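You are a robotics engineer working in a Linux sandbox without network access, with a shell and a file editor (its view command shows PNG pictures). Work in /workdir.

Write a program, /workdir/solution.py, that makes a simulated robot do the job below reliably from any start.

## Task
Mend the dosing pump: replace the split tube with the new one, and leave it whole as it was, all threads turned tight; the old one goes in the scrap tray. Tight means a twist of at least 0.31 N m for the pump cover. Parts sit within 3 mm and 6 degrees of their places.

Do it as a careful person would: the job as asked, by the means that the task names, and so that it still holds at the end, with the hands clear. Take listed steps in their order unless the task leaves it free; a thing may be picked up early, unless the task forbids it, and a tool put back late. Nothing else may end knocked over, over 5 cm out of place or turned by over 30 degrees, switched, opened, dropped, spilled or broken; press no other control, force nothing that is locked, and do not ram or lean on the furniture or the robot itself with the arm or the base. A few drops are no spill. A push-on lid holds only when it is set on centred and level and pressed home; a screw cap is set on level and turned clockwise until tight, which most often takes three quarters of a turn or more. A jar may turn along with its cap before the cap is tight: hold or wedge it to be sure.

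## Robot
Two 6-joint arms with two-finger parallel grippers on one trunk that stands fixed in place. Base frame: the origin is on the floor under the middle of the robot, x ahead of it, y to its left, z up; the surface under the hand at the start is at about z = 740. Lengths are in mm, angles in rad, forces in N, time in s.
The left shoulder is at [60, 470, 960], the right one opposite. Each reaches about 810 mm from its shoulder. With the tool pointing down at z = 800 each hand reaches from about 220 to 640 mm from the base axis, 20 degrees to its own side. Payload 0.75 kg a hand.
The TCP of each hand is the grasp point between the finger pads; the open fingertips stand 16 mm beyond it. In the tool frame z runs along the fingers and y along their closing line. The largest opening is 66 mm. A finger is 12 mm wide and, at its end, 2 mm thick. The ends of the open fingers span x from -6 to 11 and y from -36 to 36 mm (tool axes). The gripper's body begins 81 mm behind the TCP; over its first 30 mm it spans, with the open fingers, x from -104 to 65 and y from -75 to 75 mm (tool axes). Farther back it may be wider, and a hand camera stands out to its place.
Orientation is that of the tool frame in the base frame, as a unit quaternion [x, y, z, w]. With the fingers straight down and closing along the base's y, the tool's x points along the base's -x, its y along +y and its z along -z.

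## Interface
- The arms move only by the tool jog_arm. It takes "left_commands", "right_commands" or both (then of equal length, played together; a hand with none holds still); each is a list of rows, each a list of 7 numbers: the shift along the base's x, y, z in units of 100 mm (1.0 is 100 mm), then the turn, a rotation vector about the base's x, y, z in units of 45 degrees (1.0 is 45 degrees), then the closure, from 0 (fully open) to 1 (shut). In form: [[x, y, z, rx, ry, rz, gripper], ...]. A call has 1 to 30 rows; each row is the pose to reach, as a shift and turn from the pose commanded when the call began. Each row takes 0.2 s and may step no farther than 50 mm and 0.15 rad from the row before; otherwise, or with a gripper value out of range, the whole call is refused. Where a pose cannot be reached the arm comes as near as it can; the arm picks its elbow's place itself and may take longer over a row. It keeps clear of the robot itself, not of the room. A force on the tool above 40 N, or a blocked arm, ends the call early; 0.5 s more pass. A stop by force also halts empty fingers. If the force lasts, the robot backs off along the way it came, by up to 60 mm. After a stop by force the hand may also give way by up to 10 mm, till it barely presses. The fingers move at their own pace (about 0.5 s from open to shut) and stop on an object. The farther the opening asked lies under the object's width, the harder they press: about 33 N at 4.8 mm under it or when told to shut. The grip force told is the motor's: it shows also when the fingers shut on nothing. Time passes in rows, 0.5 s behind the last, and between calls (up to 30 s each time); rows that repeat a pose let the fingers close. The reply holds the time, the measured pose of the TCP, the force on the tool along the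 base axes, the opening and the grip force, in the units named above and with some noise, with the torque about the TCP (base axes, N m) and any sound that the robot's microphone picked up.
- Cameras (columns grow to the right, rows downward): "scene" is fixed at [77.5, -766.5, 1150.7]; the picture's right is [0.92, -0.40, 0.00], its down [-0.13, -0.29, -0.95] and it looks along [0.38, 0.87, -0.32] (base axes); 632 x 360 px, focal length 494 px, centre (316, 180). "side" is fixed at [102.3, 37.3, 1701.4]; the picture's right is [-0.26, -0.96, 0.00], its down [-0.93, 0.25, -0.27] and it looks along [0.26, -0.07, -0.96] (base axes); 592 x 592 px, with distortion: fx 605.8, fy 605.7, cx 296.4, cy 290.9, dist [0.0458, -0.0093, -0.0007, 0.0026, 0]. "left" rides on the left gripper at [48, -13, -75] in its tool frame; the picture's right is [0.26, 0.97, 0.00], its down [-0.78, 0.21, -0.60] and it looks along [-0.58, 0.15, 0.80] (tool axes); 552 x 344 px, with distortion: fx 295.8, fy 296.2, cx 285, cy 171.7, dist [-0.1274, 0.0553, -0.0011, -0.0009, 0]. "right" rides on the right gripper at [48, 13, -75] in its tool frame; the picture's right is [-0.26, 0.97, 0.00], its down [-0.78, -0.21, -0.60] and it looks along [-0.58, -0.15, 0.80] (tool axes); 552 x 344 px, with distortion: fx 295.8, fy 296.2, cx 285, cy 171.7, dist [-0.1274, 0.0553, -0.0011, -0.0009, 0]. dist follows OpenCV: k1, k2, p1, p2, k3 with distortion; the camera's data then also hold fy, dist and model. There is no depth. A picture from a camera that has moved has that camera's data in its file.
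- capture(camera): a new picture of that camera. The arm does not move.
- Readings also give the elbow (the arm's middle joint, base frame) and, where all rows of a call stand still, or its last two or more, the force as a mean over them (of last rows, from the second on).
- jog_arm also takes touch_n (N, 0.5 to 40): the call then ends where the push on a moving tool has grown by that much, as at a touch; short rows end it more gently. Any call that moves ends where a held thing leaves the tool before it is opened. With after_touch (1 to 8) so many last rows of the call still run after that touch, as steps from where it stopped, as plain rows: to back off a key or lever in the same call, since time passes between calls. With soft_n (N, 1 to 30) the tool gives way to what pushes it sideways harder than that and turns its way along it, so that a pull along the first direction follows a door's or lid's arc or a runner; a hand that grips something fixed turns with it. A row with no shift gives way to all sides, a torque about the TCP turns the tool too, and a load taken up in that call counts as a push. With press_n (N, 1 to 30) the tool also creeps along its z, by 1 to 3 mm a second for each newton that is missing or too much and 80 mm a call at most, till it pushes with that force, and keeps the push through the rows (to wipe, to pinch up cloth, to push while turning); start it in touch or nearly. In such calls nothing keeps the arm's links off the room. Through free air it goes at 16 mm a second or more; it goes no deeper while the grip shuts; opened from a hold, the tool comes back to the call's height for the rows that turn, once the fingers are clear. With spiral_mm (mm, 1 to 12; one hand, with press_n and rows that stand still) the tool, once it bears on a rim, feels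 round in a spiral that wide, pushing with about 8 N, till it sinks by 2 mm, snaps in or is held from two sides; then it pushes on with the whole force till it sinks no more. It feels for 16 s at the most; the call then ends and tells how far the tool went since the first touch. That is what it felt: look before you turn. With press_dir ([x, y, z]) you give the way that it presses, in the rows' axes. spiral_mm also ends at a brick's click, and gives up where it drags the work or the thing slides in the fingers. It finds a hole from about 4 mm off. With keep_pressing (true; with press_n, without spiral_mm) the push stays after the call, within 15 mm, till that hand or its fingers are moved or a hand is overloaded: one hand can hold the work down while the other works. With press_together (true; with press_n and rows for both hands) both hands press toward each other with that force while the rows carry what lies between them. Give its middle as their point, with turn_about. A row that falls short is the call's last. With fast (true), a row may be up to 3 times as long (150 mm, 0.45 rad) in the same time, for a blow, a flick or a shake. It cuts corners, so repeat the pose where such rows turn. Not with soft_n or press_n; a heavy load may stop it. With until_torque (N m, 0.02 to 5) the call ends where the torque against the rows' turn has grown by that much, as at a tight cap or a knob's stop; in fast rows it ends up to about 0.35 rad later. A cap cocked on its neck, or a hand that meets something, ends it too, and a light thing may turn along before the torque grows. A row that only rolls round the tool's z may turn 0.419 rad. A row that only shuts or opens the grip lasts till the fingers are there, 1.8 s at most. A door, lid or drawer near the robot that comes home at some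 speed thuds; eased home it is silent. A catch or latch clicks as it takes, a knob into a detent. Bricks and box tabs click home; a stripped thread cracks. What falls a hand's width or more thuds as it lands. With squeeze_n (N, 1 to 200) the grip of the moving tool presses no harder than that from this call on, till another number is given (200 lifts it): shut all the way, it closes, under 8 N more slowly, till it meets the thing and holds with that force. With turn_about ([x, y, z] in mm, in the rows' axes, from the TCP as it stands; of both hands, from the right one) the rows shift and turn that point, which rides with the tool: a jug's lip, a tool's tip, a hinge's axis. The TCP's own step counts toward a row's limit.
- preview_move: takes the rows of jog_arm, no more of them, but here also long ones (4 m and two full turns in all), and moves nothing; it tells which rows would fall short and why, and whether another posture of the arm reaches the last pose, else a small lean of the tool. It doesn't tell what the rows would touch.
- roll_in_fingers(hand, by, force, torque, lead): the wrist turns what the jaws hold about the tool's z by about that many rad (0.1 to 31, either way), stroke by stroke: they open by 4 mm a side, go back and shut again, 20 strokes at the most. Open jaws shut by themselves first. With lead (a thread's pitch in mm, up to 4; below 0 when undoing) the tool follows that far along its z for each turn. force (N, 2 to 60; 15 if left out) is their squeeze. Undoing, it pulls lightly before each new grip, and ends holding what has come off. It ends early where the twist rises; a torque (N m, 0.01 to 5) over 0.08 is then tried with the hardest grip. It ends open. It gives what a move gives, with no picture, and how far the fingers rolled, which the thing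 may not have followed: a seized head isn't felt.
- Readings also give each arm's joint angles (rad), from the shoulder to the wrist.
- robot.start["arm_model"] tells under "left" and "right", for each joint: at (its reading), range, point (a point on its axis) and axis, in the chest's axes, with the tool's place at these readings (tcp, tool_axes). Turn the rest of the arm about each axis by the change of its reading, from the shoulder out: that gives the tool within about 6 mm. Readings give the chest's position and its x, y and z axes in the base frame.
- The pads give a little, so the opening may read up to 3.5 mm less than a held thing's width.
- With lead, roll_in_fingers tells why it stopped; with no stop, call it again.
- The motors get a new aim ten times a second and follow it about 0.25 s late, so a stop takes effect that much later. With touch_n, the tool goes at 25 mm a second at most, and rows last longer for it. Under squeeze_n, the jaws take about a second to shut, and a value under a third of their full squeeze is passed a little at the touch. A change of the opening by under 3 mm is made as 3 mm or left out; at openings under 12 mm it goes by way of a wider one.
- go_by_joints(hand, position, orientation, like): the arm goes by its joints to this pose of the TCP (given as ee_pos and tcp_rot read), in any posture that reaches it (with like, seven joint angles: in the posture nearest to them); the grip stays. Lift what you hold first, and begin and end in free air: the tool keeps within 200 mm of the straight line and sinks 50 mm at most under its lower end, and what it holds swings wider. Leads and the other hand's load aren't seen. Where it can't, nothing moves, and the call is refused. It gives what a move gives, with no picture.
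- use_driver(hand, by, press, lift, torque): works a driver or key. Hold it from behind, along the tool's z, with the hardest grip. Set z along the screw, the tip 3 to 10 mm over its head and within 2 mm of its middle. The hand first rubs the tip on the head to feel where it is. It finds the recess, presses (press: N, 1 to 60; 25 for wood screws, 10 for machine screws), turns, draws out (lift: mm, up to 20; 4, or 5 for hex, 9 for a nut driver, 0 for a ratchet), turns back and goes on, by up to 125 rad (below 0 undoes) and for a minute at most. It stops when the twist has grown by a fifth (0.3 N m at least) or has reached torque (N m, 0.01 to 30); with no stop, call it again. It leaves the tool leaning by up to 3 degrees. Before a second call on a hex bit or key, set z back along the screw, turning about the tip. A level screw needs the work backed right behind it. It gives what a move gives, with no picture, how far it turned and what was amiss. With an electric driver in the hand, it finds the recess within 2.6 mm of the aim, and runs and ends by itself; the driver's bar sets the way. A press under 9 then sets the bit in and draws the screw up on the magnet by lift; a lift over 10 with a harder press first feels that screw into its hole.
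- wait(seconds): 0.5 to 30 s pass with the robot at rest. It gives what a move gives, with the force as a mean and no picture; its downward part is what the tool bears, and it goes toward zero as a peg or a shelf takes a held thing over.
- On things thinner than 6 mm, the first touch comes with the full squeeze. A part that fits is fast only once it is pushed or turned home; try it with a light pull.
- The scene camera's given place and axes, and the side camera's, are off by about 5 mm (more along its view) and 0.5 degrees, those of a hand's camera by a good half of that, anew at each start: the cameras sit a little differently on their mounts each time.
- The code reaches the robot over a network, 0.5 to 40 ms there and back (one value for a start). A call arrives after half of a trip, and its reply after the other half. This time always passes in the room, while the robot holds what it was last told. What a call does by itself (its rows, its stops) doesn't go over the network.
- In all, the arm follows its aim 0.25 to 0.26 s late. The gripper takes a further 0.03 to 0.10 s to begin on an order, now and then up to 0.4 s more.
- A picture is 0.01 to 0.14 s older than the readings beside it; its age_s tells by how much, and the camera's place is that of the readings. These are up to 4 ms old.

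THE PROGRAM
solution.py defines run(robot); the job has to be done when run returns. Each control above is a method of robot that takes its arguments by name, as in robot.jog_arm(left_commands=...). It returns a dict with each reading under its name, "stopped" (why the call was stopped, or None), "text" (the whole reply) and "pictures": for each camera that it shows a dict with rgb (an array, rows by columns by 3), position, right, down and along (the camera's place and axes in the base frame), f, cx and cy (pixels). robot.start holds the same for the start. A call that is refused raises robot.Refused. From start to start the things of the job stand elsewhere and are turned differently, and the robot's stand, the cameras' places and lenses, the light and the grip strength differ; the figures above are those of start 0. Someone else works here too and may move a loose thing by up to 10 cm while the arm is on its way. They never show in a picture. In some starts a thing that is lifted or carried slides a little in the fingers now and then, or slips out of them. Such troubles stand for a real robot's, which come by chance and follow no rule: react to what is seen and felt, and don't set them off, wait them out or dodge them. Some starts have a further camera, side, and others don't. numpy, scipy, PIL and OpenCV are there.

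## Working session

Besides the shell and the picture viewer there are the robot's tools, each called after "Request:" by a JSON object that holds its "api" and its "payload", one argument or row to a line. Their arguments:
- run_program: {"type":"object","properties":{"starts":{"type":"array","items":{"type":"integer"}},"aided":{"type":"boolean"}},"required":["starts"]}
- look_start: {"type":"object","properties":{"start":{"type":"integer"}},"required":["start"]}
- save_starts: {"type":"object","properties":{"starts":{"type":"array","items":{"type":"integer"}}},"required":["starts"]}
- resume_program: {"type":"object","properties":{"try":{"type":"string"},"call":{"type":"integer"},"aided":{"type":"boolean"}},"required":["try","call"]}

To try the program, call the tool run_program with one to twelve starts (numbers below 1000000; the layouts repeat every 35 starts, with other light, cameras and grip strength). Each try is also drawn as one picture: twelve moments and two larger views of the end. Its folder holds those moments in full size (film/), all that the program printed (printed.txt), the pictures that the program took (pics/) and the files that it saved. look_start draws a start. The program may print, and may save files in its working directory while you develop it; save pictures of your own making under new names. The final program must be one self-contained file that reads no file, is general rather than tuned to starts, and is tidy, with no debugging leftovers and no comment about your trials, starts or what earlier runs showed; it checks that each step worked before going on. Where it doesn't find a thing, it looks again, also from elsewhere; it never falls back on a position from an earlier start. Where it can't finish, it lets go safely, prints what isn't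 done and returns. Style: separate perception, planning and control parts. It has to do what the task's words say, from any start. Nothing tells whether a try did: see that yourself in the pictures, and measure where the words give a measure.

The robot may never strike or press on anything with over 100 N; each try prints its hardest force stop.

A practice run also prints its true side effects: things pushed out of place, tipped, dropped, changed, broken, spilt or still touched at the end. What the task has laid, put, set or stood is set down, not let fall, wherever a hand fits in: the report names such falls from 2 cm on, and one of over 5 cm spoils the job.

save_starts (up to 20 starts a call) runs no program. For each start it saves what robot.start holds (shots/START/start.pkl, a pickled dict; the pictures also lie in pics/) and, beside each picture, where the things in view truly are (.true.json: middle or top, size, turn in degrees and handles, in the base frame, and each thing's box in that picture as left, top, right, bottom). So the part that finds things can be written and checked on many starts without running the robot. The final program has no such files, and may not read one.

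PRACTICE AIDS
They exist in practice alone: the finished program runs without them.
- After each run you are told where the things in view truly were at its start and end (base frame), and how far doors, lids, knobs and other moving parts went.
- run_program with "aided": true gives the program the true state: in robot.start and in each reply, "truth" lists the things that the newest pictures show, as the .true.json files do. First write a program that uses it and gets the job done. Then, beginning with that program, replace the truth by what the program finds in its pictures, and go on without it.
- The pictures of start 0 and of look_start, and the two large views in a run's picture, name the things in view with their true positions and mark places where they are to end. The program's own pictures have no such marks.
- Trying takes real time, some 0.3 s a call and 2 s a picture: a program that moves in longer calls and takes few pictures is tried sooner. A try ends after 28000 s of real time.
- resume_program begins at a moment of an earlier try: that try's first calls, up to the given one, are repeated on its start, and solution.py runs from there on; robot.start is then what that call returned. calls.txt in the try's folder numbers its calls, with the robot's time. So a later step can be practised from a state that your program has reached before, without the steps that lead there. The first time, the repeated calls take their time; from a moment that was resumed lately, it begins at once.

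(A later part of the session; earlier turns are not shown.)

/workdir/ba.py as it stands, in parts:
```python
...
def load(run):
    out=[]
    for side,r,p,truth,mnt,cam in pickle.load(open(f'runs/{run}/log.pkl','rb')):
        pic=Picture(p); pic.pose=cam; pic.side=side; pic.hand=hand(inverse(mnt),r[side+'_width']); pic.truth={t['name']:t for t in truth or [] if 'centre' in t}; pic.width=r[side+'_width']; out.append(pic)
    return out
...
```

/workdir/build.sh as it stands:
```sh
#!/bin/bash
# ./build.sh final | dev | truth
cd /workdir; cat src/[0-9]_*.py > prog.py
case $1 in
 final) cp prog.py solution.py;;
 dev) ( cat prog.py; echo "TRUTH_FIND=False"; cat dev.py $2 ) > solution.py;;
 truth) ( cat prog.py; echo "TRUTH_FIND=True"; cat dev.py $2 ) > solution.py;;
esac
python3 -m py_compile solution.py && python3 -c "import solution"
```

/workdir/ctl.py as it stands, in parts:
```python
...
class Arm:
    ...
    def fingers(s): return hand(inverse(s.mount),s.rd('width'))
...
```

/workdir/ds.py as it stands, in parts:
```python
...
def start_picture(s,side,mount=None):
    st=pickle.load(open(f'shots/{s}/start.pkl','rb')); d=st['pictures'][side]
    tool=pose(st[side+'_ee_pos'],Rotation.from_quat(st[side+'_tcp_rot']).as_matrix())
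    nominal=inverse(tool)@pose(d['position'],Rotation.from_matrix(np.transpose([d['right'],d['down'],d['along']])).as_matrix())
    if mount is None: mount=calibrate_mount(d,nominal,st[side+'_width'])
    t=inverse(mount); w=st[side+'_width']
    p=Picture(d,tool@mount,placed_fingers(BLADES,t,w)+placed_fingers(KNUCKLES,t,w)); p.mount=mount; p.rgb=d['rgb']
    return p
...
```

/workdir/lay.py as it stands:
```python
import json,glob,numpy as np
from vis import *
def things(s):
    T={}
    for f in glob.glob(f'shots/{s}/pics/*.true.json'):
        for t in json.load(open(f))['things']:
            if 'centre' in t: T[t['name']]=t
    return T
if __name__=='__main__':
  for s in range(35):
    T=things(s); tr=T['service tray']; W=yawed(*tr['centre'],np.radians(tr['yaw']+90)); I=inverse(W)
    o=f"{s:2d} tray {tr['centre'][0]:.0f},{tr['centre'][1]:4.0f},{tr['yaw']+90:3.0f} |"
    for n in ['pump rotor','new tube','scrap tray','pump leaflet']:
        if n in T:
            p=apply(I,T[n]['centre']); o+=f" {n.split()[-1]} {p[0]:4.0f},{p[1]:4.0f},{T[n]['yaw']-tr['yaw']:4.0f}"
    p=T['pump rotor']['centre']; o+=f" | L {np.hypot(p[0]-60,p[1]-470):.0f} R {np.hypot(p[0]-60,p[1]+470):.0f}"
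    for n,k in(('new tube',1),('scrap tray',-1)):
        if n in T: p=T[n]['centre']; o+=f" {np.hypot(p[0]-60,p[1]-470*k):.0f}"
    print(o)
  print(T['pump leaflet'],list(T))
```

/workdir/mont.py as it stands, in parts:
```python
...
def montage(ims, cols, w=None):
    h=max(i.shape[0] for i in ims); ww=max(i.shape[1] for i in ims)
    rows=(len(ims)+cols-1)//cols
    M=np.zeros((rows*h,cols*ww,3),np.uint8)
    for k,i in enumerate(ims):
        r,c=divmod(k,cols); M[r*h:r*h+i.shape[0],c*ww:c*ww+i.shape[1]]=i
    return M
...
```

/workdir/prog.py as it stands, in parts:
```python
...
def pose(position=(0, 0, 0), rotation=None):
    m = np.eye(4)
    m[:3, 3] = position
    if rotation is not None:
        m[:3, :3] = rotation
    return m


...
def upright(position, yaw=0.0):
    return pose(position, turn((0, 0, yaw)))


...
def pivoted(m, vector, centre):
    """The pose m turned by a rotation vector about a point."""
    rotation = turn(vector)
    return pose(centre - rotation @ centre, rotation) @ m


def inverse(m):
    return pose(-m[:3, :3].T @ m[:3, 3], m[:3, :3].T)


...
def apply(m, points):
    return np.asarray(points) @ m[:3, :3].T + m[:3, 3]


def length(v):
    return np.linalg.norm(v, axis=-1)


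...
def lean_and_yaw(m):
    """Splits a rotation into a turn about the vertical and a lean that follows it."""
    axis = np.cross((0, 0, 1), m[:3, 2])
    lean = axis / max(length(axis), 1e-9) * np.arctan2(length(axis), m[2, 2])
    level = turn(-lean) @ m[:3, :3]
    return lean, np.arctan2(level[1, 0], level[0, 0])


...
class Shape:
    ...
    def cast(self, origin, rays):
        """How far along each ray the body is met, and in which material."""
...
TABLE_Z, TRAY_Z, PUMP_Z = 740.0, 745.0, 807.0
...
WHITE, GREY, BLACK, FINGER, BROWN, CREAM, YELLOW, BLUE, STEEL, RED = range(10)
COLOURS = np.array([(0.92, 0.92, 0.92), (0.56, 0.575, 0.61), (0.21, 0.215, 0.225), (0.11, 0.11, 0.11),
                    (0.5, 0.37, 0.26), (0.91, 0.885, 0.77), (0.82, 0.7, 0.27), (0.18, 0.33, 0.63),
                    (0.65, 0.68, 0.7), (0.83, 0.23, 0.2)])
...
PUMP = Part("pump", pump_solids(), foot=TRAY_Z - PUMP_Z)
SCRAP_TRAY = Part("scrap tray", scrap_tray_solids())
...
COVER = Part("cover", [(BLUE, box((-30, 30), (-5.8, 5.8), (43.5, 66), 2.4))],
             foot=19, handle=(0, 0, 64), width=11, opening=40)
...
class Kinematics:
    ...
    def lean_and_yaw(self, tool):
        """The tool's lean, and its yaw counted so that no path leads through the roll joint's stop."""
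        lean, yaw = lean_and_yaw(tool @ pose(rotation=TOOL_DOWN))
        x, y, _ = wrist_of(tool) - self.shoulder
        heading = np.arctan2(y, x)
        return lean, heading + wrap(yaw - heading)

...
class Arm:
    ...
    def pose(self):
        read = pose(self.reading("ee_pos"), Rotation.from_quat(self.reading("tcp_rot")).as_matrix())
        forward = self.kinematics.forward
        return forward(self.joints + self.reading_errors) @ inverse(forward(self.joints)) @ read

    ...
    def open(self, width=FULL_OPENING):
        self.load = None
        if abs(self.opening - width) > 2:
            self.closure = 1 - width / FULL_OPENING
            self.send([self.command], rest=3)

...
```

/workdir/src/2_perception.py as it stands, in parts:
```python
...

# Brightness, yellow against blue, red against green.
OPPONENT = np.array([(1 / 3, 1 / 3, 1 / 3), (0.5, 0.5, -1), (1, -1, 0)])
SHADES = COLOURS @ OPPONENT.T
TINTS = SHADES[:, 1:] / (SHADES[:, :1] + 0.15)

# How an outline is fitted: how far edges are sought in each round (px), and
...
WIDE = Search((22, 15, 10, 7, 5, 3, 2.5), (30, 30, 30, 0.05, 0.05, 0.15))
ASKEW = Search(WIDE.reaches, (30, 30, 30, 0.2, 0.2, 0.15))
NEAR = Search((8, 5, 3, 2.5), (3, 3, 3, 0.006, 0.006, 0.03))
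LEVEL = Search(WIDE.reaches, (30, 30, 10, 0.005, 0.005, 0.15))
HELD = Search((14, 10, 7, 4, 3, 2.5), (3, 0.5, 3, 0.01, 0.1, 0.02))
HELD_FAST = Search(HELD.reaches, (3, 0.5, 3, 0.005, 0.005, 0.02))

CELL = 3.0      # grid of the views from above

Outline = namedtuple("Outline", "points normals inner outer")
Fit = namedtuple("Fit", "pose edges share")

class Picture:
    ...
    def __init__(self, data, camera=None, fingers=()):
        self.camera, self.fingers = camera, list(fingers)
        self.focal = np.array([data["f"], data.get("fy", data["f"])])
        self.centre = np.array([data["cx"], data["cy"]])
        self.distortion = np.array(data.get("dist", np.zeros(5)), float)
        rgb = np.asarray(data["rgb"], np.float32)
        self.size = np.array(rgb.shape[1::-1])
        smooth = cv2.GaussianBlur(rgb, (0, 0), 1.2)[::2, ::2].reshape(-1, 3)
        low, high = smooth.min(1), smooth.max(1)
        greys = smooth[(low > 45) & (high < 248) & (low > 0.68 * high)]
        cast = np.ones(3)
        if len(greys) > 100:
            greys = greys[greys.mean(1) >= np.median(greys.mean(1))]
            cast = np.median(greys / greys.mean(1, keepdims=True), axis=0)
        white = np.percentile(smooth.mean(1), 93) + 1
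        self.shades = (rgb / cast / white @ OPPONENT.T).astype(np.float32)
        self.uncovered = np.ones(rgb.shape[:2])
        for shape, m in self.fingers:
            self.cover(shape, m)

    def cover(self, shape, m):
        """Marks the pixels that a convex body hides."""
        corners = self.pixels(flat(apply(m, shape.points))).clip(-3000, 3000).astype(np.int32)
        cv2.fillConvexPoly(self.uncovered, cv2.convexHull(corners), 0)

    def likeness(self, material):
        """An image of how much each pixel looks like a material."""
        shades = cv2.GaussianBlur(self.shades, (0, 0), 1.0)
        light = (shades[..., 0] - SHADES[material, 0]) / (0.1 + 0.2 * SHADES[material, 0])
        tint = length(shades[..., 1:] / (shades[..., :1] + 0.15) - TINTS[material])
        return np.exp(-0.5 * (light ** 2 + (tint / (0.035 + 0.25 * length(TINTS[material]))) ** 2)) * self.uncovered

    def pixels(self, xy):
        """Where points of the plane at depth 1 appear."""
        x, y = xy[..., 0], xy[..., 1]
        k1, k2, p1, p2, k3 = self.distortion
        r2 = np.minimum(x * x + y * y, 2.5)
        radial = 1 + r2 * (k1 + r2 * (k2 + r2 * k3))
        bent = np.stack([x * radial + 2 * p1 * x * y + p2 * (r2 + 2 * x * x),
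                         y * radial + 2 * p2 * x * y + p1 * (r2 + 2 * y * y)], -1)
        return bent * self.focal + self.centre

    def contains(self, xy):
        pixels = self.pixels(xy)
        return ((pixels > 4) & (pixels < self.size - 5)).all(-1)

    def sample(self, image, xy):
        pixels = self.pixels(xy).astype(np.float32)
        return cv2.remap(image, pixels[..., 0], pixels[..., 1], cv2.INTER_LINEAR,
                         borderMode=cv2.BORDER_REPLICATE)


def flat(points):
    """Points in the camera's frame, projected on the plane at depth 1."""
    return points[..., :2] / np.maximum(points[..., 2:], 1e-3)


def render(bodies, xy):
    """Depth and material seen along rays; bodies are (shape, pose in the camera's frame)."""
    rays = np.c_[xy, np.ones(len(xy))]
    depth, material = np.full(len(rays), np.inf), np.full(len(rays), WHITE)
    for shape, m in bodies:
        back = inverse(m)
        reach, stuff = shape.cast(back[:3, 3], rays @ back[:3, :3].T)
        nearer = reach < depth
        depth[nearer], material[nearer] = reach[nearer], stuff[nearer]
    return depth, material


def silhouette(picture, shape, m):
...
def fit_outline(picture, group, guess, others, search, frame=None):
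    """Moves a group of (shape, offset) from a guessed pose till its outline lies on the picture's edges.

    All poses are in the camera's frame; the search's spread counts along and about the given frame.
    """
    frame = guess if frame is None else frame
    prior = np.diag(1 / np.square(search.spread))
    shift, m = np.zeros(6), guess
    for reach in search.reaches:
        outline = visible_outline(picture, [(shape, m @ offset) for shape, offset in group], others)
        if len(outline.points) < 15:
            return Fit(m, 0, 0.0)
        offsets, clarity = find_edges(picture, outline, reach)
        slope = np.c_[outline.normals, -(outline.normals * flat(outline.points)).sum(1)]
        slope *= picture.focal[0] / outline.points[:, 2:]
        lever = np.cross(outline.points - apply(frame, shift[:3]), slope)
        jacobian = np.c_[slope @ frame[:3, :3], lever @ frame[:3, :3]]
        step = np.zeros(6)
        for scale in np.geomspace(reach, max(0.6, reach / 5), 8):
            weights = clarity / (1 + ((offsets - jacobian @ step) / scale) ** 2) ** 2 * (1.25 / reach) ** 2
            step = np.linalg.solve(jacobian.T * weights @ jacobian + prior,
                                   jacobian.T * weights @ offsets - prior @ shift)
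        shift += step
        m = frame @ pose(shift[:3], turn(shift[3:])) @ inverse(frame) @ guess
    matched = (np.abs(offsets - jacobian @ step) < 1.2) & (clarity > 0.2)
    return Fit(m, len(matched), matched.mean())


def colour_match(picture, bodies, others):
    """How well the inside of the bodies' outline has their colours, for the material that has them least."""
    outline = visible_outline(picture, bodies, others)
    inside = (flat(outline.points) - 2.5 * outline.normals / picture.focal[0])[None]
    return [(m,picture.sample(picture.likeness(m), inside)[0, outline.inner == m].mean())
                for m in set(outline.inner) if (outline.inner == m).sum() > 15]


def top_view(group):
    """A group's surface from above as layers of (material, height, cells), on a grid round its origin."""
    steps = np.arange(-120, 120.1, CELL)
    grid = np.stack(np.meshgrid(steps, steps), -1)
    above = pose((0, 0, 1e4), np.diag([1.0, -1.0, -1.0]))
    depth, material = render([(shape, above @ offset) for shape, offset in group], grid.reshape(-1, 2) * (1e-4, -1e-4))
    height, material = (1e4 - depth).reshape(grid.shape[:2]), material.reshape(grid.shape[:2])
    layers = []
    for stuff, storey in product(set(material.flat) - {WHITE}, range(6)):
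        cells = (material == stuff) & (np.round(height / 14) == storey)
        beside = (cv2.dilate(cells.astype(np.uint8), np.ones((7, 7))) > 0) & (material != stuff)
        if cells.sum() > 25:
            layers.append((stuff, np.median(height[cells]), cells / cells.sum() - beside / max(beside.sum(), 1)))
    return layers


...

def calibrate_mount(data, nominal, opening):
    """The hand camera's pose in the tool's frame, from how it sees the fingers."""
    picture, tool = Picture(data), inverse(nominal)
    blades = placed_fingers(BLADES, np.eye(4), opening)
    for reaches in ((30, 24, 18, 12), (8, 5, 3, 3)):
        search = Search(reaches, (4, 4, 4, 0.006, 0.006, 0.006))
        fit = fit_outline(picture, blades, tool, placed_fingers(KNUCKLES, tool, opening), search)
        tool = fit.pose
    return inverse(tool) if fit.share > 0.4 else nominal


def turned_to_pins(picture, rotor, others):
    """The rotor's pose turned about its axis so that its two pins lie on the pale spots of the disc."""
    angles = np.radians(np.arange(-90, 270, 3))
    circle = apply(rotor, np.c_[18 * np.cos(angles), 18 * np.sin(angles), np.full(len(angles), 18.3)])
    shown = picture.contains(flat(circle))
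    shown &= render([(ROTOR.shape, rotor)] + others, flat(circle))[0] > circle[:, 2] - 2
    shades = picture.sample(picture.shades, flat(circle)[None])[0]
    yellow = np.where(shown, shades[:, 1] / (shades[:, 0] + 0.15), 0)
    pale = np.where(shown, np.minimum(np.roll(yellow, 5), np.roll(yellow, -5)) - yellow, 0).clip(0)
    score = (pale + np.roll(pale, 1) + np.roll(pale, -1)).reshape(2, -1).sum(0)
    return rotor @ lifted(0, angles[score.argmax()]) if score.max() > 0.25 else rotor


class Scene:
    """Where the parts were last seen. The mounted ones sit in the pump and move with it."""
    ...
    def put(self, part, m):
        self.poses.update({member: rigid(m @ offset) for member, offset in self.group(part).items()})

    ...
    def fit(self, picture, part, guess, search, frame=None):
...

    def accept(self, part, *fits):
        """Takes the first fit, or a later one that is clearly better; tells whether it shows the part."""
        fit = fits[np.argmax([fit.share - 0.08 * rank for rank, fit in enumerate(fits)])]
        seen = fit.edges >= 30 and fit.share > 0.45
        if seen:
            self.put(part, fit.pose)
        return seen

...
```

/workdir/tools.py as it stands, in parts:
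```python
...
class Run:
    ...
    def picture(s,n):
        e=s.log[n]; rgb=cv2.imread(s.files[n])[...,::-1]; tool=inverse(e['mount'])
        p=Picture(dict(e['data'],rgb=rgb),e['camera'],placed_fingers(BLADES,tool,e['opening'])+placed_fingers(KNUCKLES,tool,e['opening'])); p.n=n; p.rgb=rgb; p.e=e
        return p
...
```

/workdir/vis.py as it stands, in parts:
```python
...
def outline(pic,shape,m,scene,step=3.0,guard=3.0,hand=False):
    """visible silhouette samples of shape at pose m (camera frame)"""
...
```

View /workdir/v/a.png

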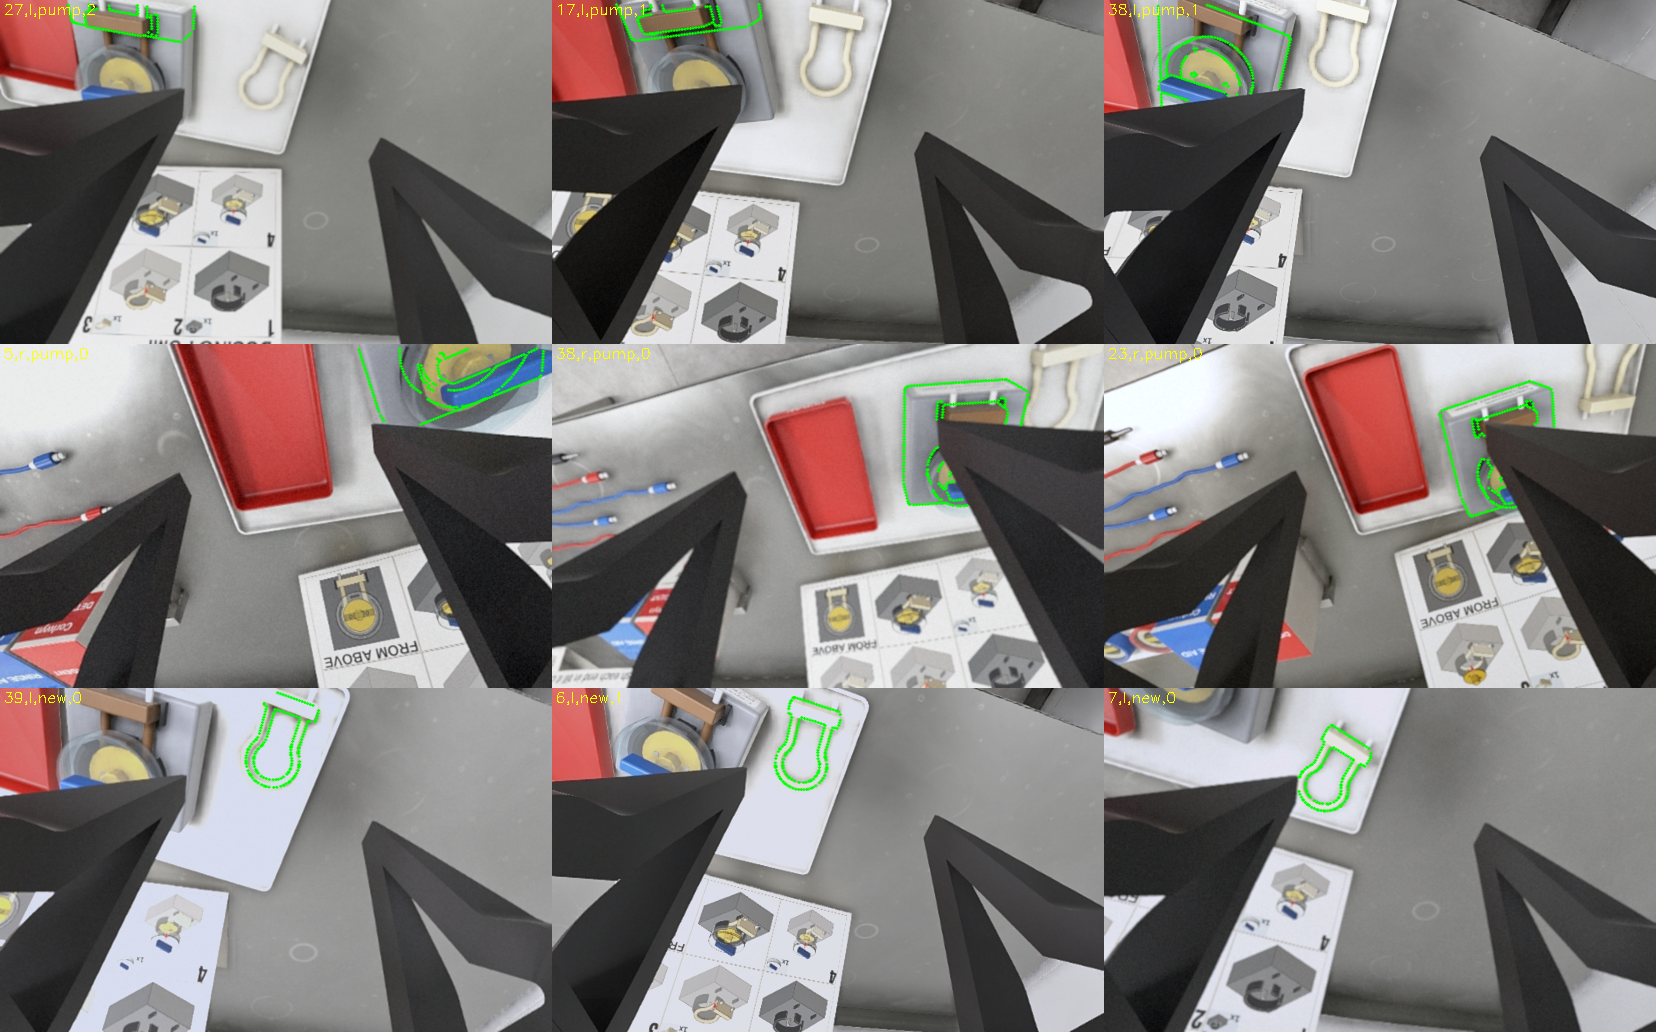

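```bash
cd /workdir; python3 - <<'E'
p='src/2_perception.py'; s=open(p).read()
a=s.index("    def likeness(self, material):"); b=s.index("    def pixels(self, xy):"); s=s[:a]+s[b:]
a=s.index("def colour_match("); b=s.index("def top_view("); s=s[:a]+s[b:]
s=s.replace('''        self.shades = (rgb / cast / white @ OPPONENT.T).astype(np.float32)
        self.uncovered = np.ones(rgb.shape[:2])
''','''        self.shades = (np.minimum(rgb / cast, 255 / cast.max()) / white @ OPPONENT.T).astype(np.float32)
        self.uncovered = np.ones(rgb.shape[:2], np.float32)
''')
s=s.replace('''        return cv2.remap(image, pixels[..., 0], pixels[..., 1], cv2.INTER_LINEAR,
                         borderMode=cv2.BORDER_REPLICATE)
''','''        return cv2.remap(image, pixels[..., 0], pixels[..., 1], cv2.INTER_LINEAR,
                         borderMode=cv2.BORDER_REPLICATE)

    def read(self, image, points):
        """An image's values at a grid of points in the base frame; 0 where they are hidden."""
        xy = flat(apply(inverse(self.camera), points))
        return self.sample(np.float32(image * self.uncovered), xy) * self.contains(xy)

    def shows(self, part, m):
        """Whether most of a part would be in view."""
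        low, high = part.shape.points.min(0), part.shape.points.max(0)
        lattice = np.array(list(product(*np.linspace(low, high, 5).T)))
        return self.read(1, apply(m, lattice)[None]).mean() > 0.7


def likeness(shades, material):
    """How much shades look like a material, from 0 to 1."""
    light = (shades[..., 0] - SHADES[material, 0]) / (0.1 + 0.2 * SHADES[material, 0])
    tint = length(tints(shades) - TINTS[material]) / (0.035 + 0.25 * length(TINTS[material]))
    return np.exp(-0.5 * (light ** 2 + tint ** 2))
''')
s=s.replace('''# Brightness, yellow against blue, red against green.
OPPONENT = np.array([(1 / 3, 1 / 3, 1 / 3), (0.5, 0.5, -1), (1, -1, 0)])
SHADES = COLOURS @ OPPONENT.T
TINTS = SHADES[:, 1:] / (SHADES[:, :1] + 0.15)
''','''def tints(shades):
    return shades[..., 1:] / (shades[..., :1] + 0.15)


# A shade is: brightness, yellow against blue, red against green.
OPPONENT = np.array([(1 / 3, 1 / 3, 1 / 3), (0.5, 0.5, -1), (1, -1, 0)])
SHADES = COLOURS @ OPPONENT.T
TINTS = tints(SHADES)
''')
s=s.replace('''CELL = 3.0      # grid of the views from above
''','''# The grid on which the table is searched.
CELL = 3.0
TABLE_GRID = np.stack(np.meshgrid(np.arange(150, 720, CELL), np.arange(-570, 570, CELL)), -1)
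YAWS = np.radians(np.arange(0, 360, 9))
''')
s=s.replace('Fit = namedtuple("Fit", "pose edges share")','Fit = namedtuple("Fit", "pose edges share colour")')
s=s.replace("return Fit(m, 0, 0.0)","return Fit(m, 0, 0.0, 0.0)")
s=s.replace('''    return Fit(m, len(matched), matched.mean())
''','''    inside = flat(outline.points) + (jacobian @ step - 2.5)[:, None] * outline.normals / picture.focal[0]
    colour = likeness(picture.sample(picture.shades, inside[None])[0], outline.inner)
    return Fit(m, len(matched), matched.mean(), colour.mean())
''')
a=s.index("def top_view("); b=s.index("def calibrate_mount(")
s=s[:a]+'''def table_grid(height):
    return np.dstack([TABLE_GRID, np.full(TABLE_GRID.shape[:2], height)])


def top_view(group):
    """A group's surface from above, as layers of (material, height, mask that sets it against its surround)."""
    steps = np.arange(-40, 41) * CELL
    above = pose((0, 0, 1e4), np.diag([1.0, -1.0, -1.0]))
    rays = np.stack(np.meshgrid(steps, -steps), -1).reshape(-1, 2) / 1e4
    depth, material = (values.reshape(81, 81) for values in render([(s, above @ m) for s, m in group], rays))
    layers = []
    for stuff, storey in product(set(material.flat) - {WHITE}, range(6)):
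        cells = (material == stuff) & (np.round((1e4 - depth) / 14) == storey)
        beside = (cv2.dilate(np.uint8(cells), np.ones((7, 7))) > 0) & (material != stuff)
        if cells.sum() > 25:
            layers.append((stuff, 1e4 - np.median(depth[cells]), cells / cells.sum() - beside / max(beside.sum(), 1)))
    return layers


def match_colours(picture, group, height):
    """The few upright poses at a height where the picture has most nearly the colours of a group."""
    shades = cv2.GaussianBlur(picture.shades, (0, 0), 1.0)
    scores = np.zeros(YAWS.shape + TABLE_GRID.shape[:2], np.float32)
    for material, above, mask in top_view(group):
        plan = picture.read(likeness(shades, material), table_grid(height + above))
        for score, yaw in zip(scores, YAWS):
            turned = cv2.warpAffine(mask, cv2.getRotationMatrix2D((40, 40), -np.degrees(yaw), 1), mask.shape)
            score += cv2.filter2D(plan, -1, turned, borderType=cv2.BORDER_CONSTANT)
    peaks = np.argwhere((scores == maximum_filter(scores, (5, 15, 15), mode="wrap")) & (scores > 0.6 * scores.max()))
    peaks = sorted(peaks, key=lambda peak: -scores[tuple(peak)])[:6]
    return [upright((*TABLE_GRID[row, column], height), YAWS[yaw]) for yaw, row, column in peaks]


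def bare_table(picture):
    """The cells of the table's grid in which the picture shows neither edges nor colour."""
    shades = cv2.GaussianBlur(picture.shades, (0, 0), 1.2)
    slope = np.hypot(*np.gradient(np.log(shades[..., 0] + 0.15)))
    plain = (slope < 0.025) & (length(tints(shades)) < 0.15)
    return picture.read(cv2.erode(np.uint8(plain), np.ones((3, 3))), table_grid(TABLE_Z + 3)) > 0.9


'''+s[b:]
s=s.replace("shades[:, 1] / (shades[:, 0] + 0.15), 0)","tints(shades)[:, 0], 0)")
a=s.index("    def accept(self, part, *fits):")
s=s[:a]+'''    def accept(self, part, fits):
        """Takes the first fit that shows the part, or a later one that is clearly better."""
        fits = [fit for fit in fits if fit.edges >= 30 and fit.share > 0.45 and fit.colour > 0.12]
        if fits:
            self.put(part, max(fits, key=lambda fit: fit.share + 0.3 * fit.colour + 0.08 * (fit is fits[0])).pose)
        return bool(fits)

    def fits_near(self, picture, part, guess):
        if part in (PUMP, SCRAP_TRAY):
            return [self.fit(picture, part, guess, WIDE)]
        level = pivoted(guess, -lean_and_yaw(guess)[0], apply(guess, part.middle))
        return [self.fit(picture, part, level, LEVEL), self.fit(picture, part, guess, ASKEW)]

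    def fits_anywhere(self, picture, part):
        group = [(member.shape, offset) for member, offset in self.group(part).items()]
        heights = [TRAY_Z - part.foot]
        if part in self.poses and self.poses[part][2, 3] > heights[0] + 30:
            heights.append(PUMP_Z + 5)
        guesses = [guess for height in heights for guess in match_colours(picture, group, height)]
        fits = [fit for guess in guesses if picture.shows(part, guess) for fit in self.fits_near(picture, part, guess)]
        return [fit for fit in fits if fit.share > 0.52]

    def find(self, picture, part):
        """Seeks a part where it was last seen, and in the whole picture unless it plainly is there."""
        fits = self.fits_near(picture, part, self.poses[part]) if part in self.poses else []
        if not any(fit.share > 0.72 and fit.edges > 50 and fit.colour > 0.25 for fit in fits):
            fits += self.fits_anywhere(picture, part)
        return self.accept(part, fits)

    def refine(self, picture, part):
        """Measures a part that was just seen from about the same place."""
        fits = [self.fit(picture, part, self.poses[part], NEAR)]
        if fits[0].share < 0.6:
            fits += self.fits_near(picture, part, self.poses[part])
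        return self.accept(part, fits)

    def refine_held(self, picture, part, tool):
        """Measures a part in the fingers. The narrow wing shows only large tilts of the cover."""
        searches = (HELD_FAST, HELD) if part is COVER else (HELD,)
        return self.accept(part, [self.fit(picture, part, self.poses[part], search, tool) for search in searches])

    def room(self, picture):
        """How far each cell of the table's grid lies from all that is seen or known to be there."""
        bare = np.uint8(bare_table(picture))
        for part, m in self.poses.items():
            cells = (apply(m, part.shape.points)[:, :2] - TABLE_GRID[0, 0]) / CELL
            cv2.fillConvexPoly(bare, cv2.convexHull(np.int32(cells.round())), 0)
        return cv2.distanceTransform(np.pad(bare, 1), cv2.DIST_L2, 5)[1:-1, 1:-1] * CELL
'''
open(p,'w').write(s)
E
./build.sh truth; cat > f6.py <<'E'
from ds import *
D=pickle.load(open('ds.pkl','rb')); ims=[]
for a in sys.argv[1:]:
    s,side=int(a[:-1]),dict(l='left',r='right')[a[-1]]
    p=start_picture(s,side,D[s,side]['mount']); sc=Scene(); G=table_grid(743)
    im=np.dstack([p.read(p.rgb[...,c],G) for c in (2,1,0)]).astype(np.uint8); room=sc.room(p)
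    im[room==0,2]=np.maximum(im[room==0,2],160); im[room>50,1]=255
    im=np.ascontiguousarray(im.transpose(1,0,2)[::-1,::-1]); cv2.putText(im,a,(3,14),0,0.5,(0,255,255),1); ims.append(im)
cv2.imwrite('v/a.png',montage(ims,4))
E
python3 f6.py 1r 5r 6r 12r 15r 20r 23r 25r 30r 34r 39r 26r 32r 13r 38r 14r 5l 6l 13l 19l 26l 32l 39l 28l
```

```text
(no output)
```

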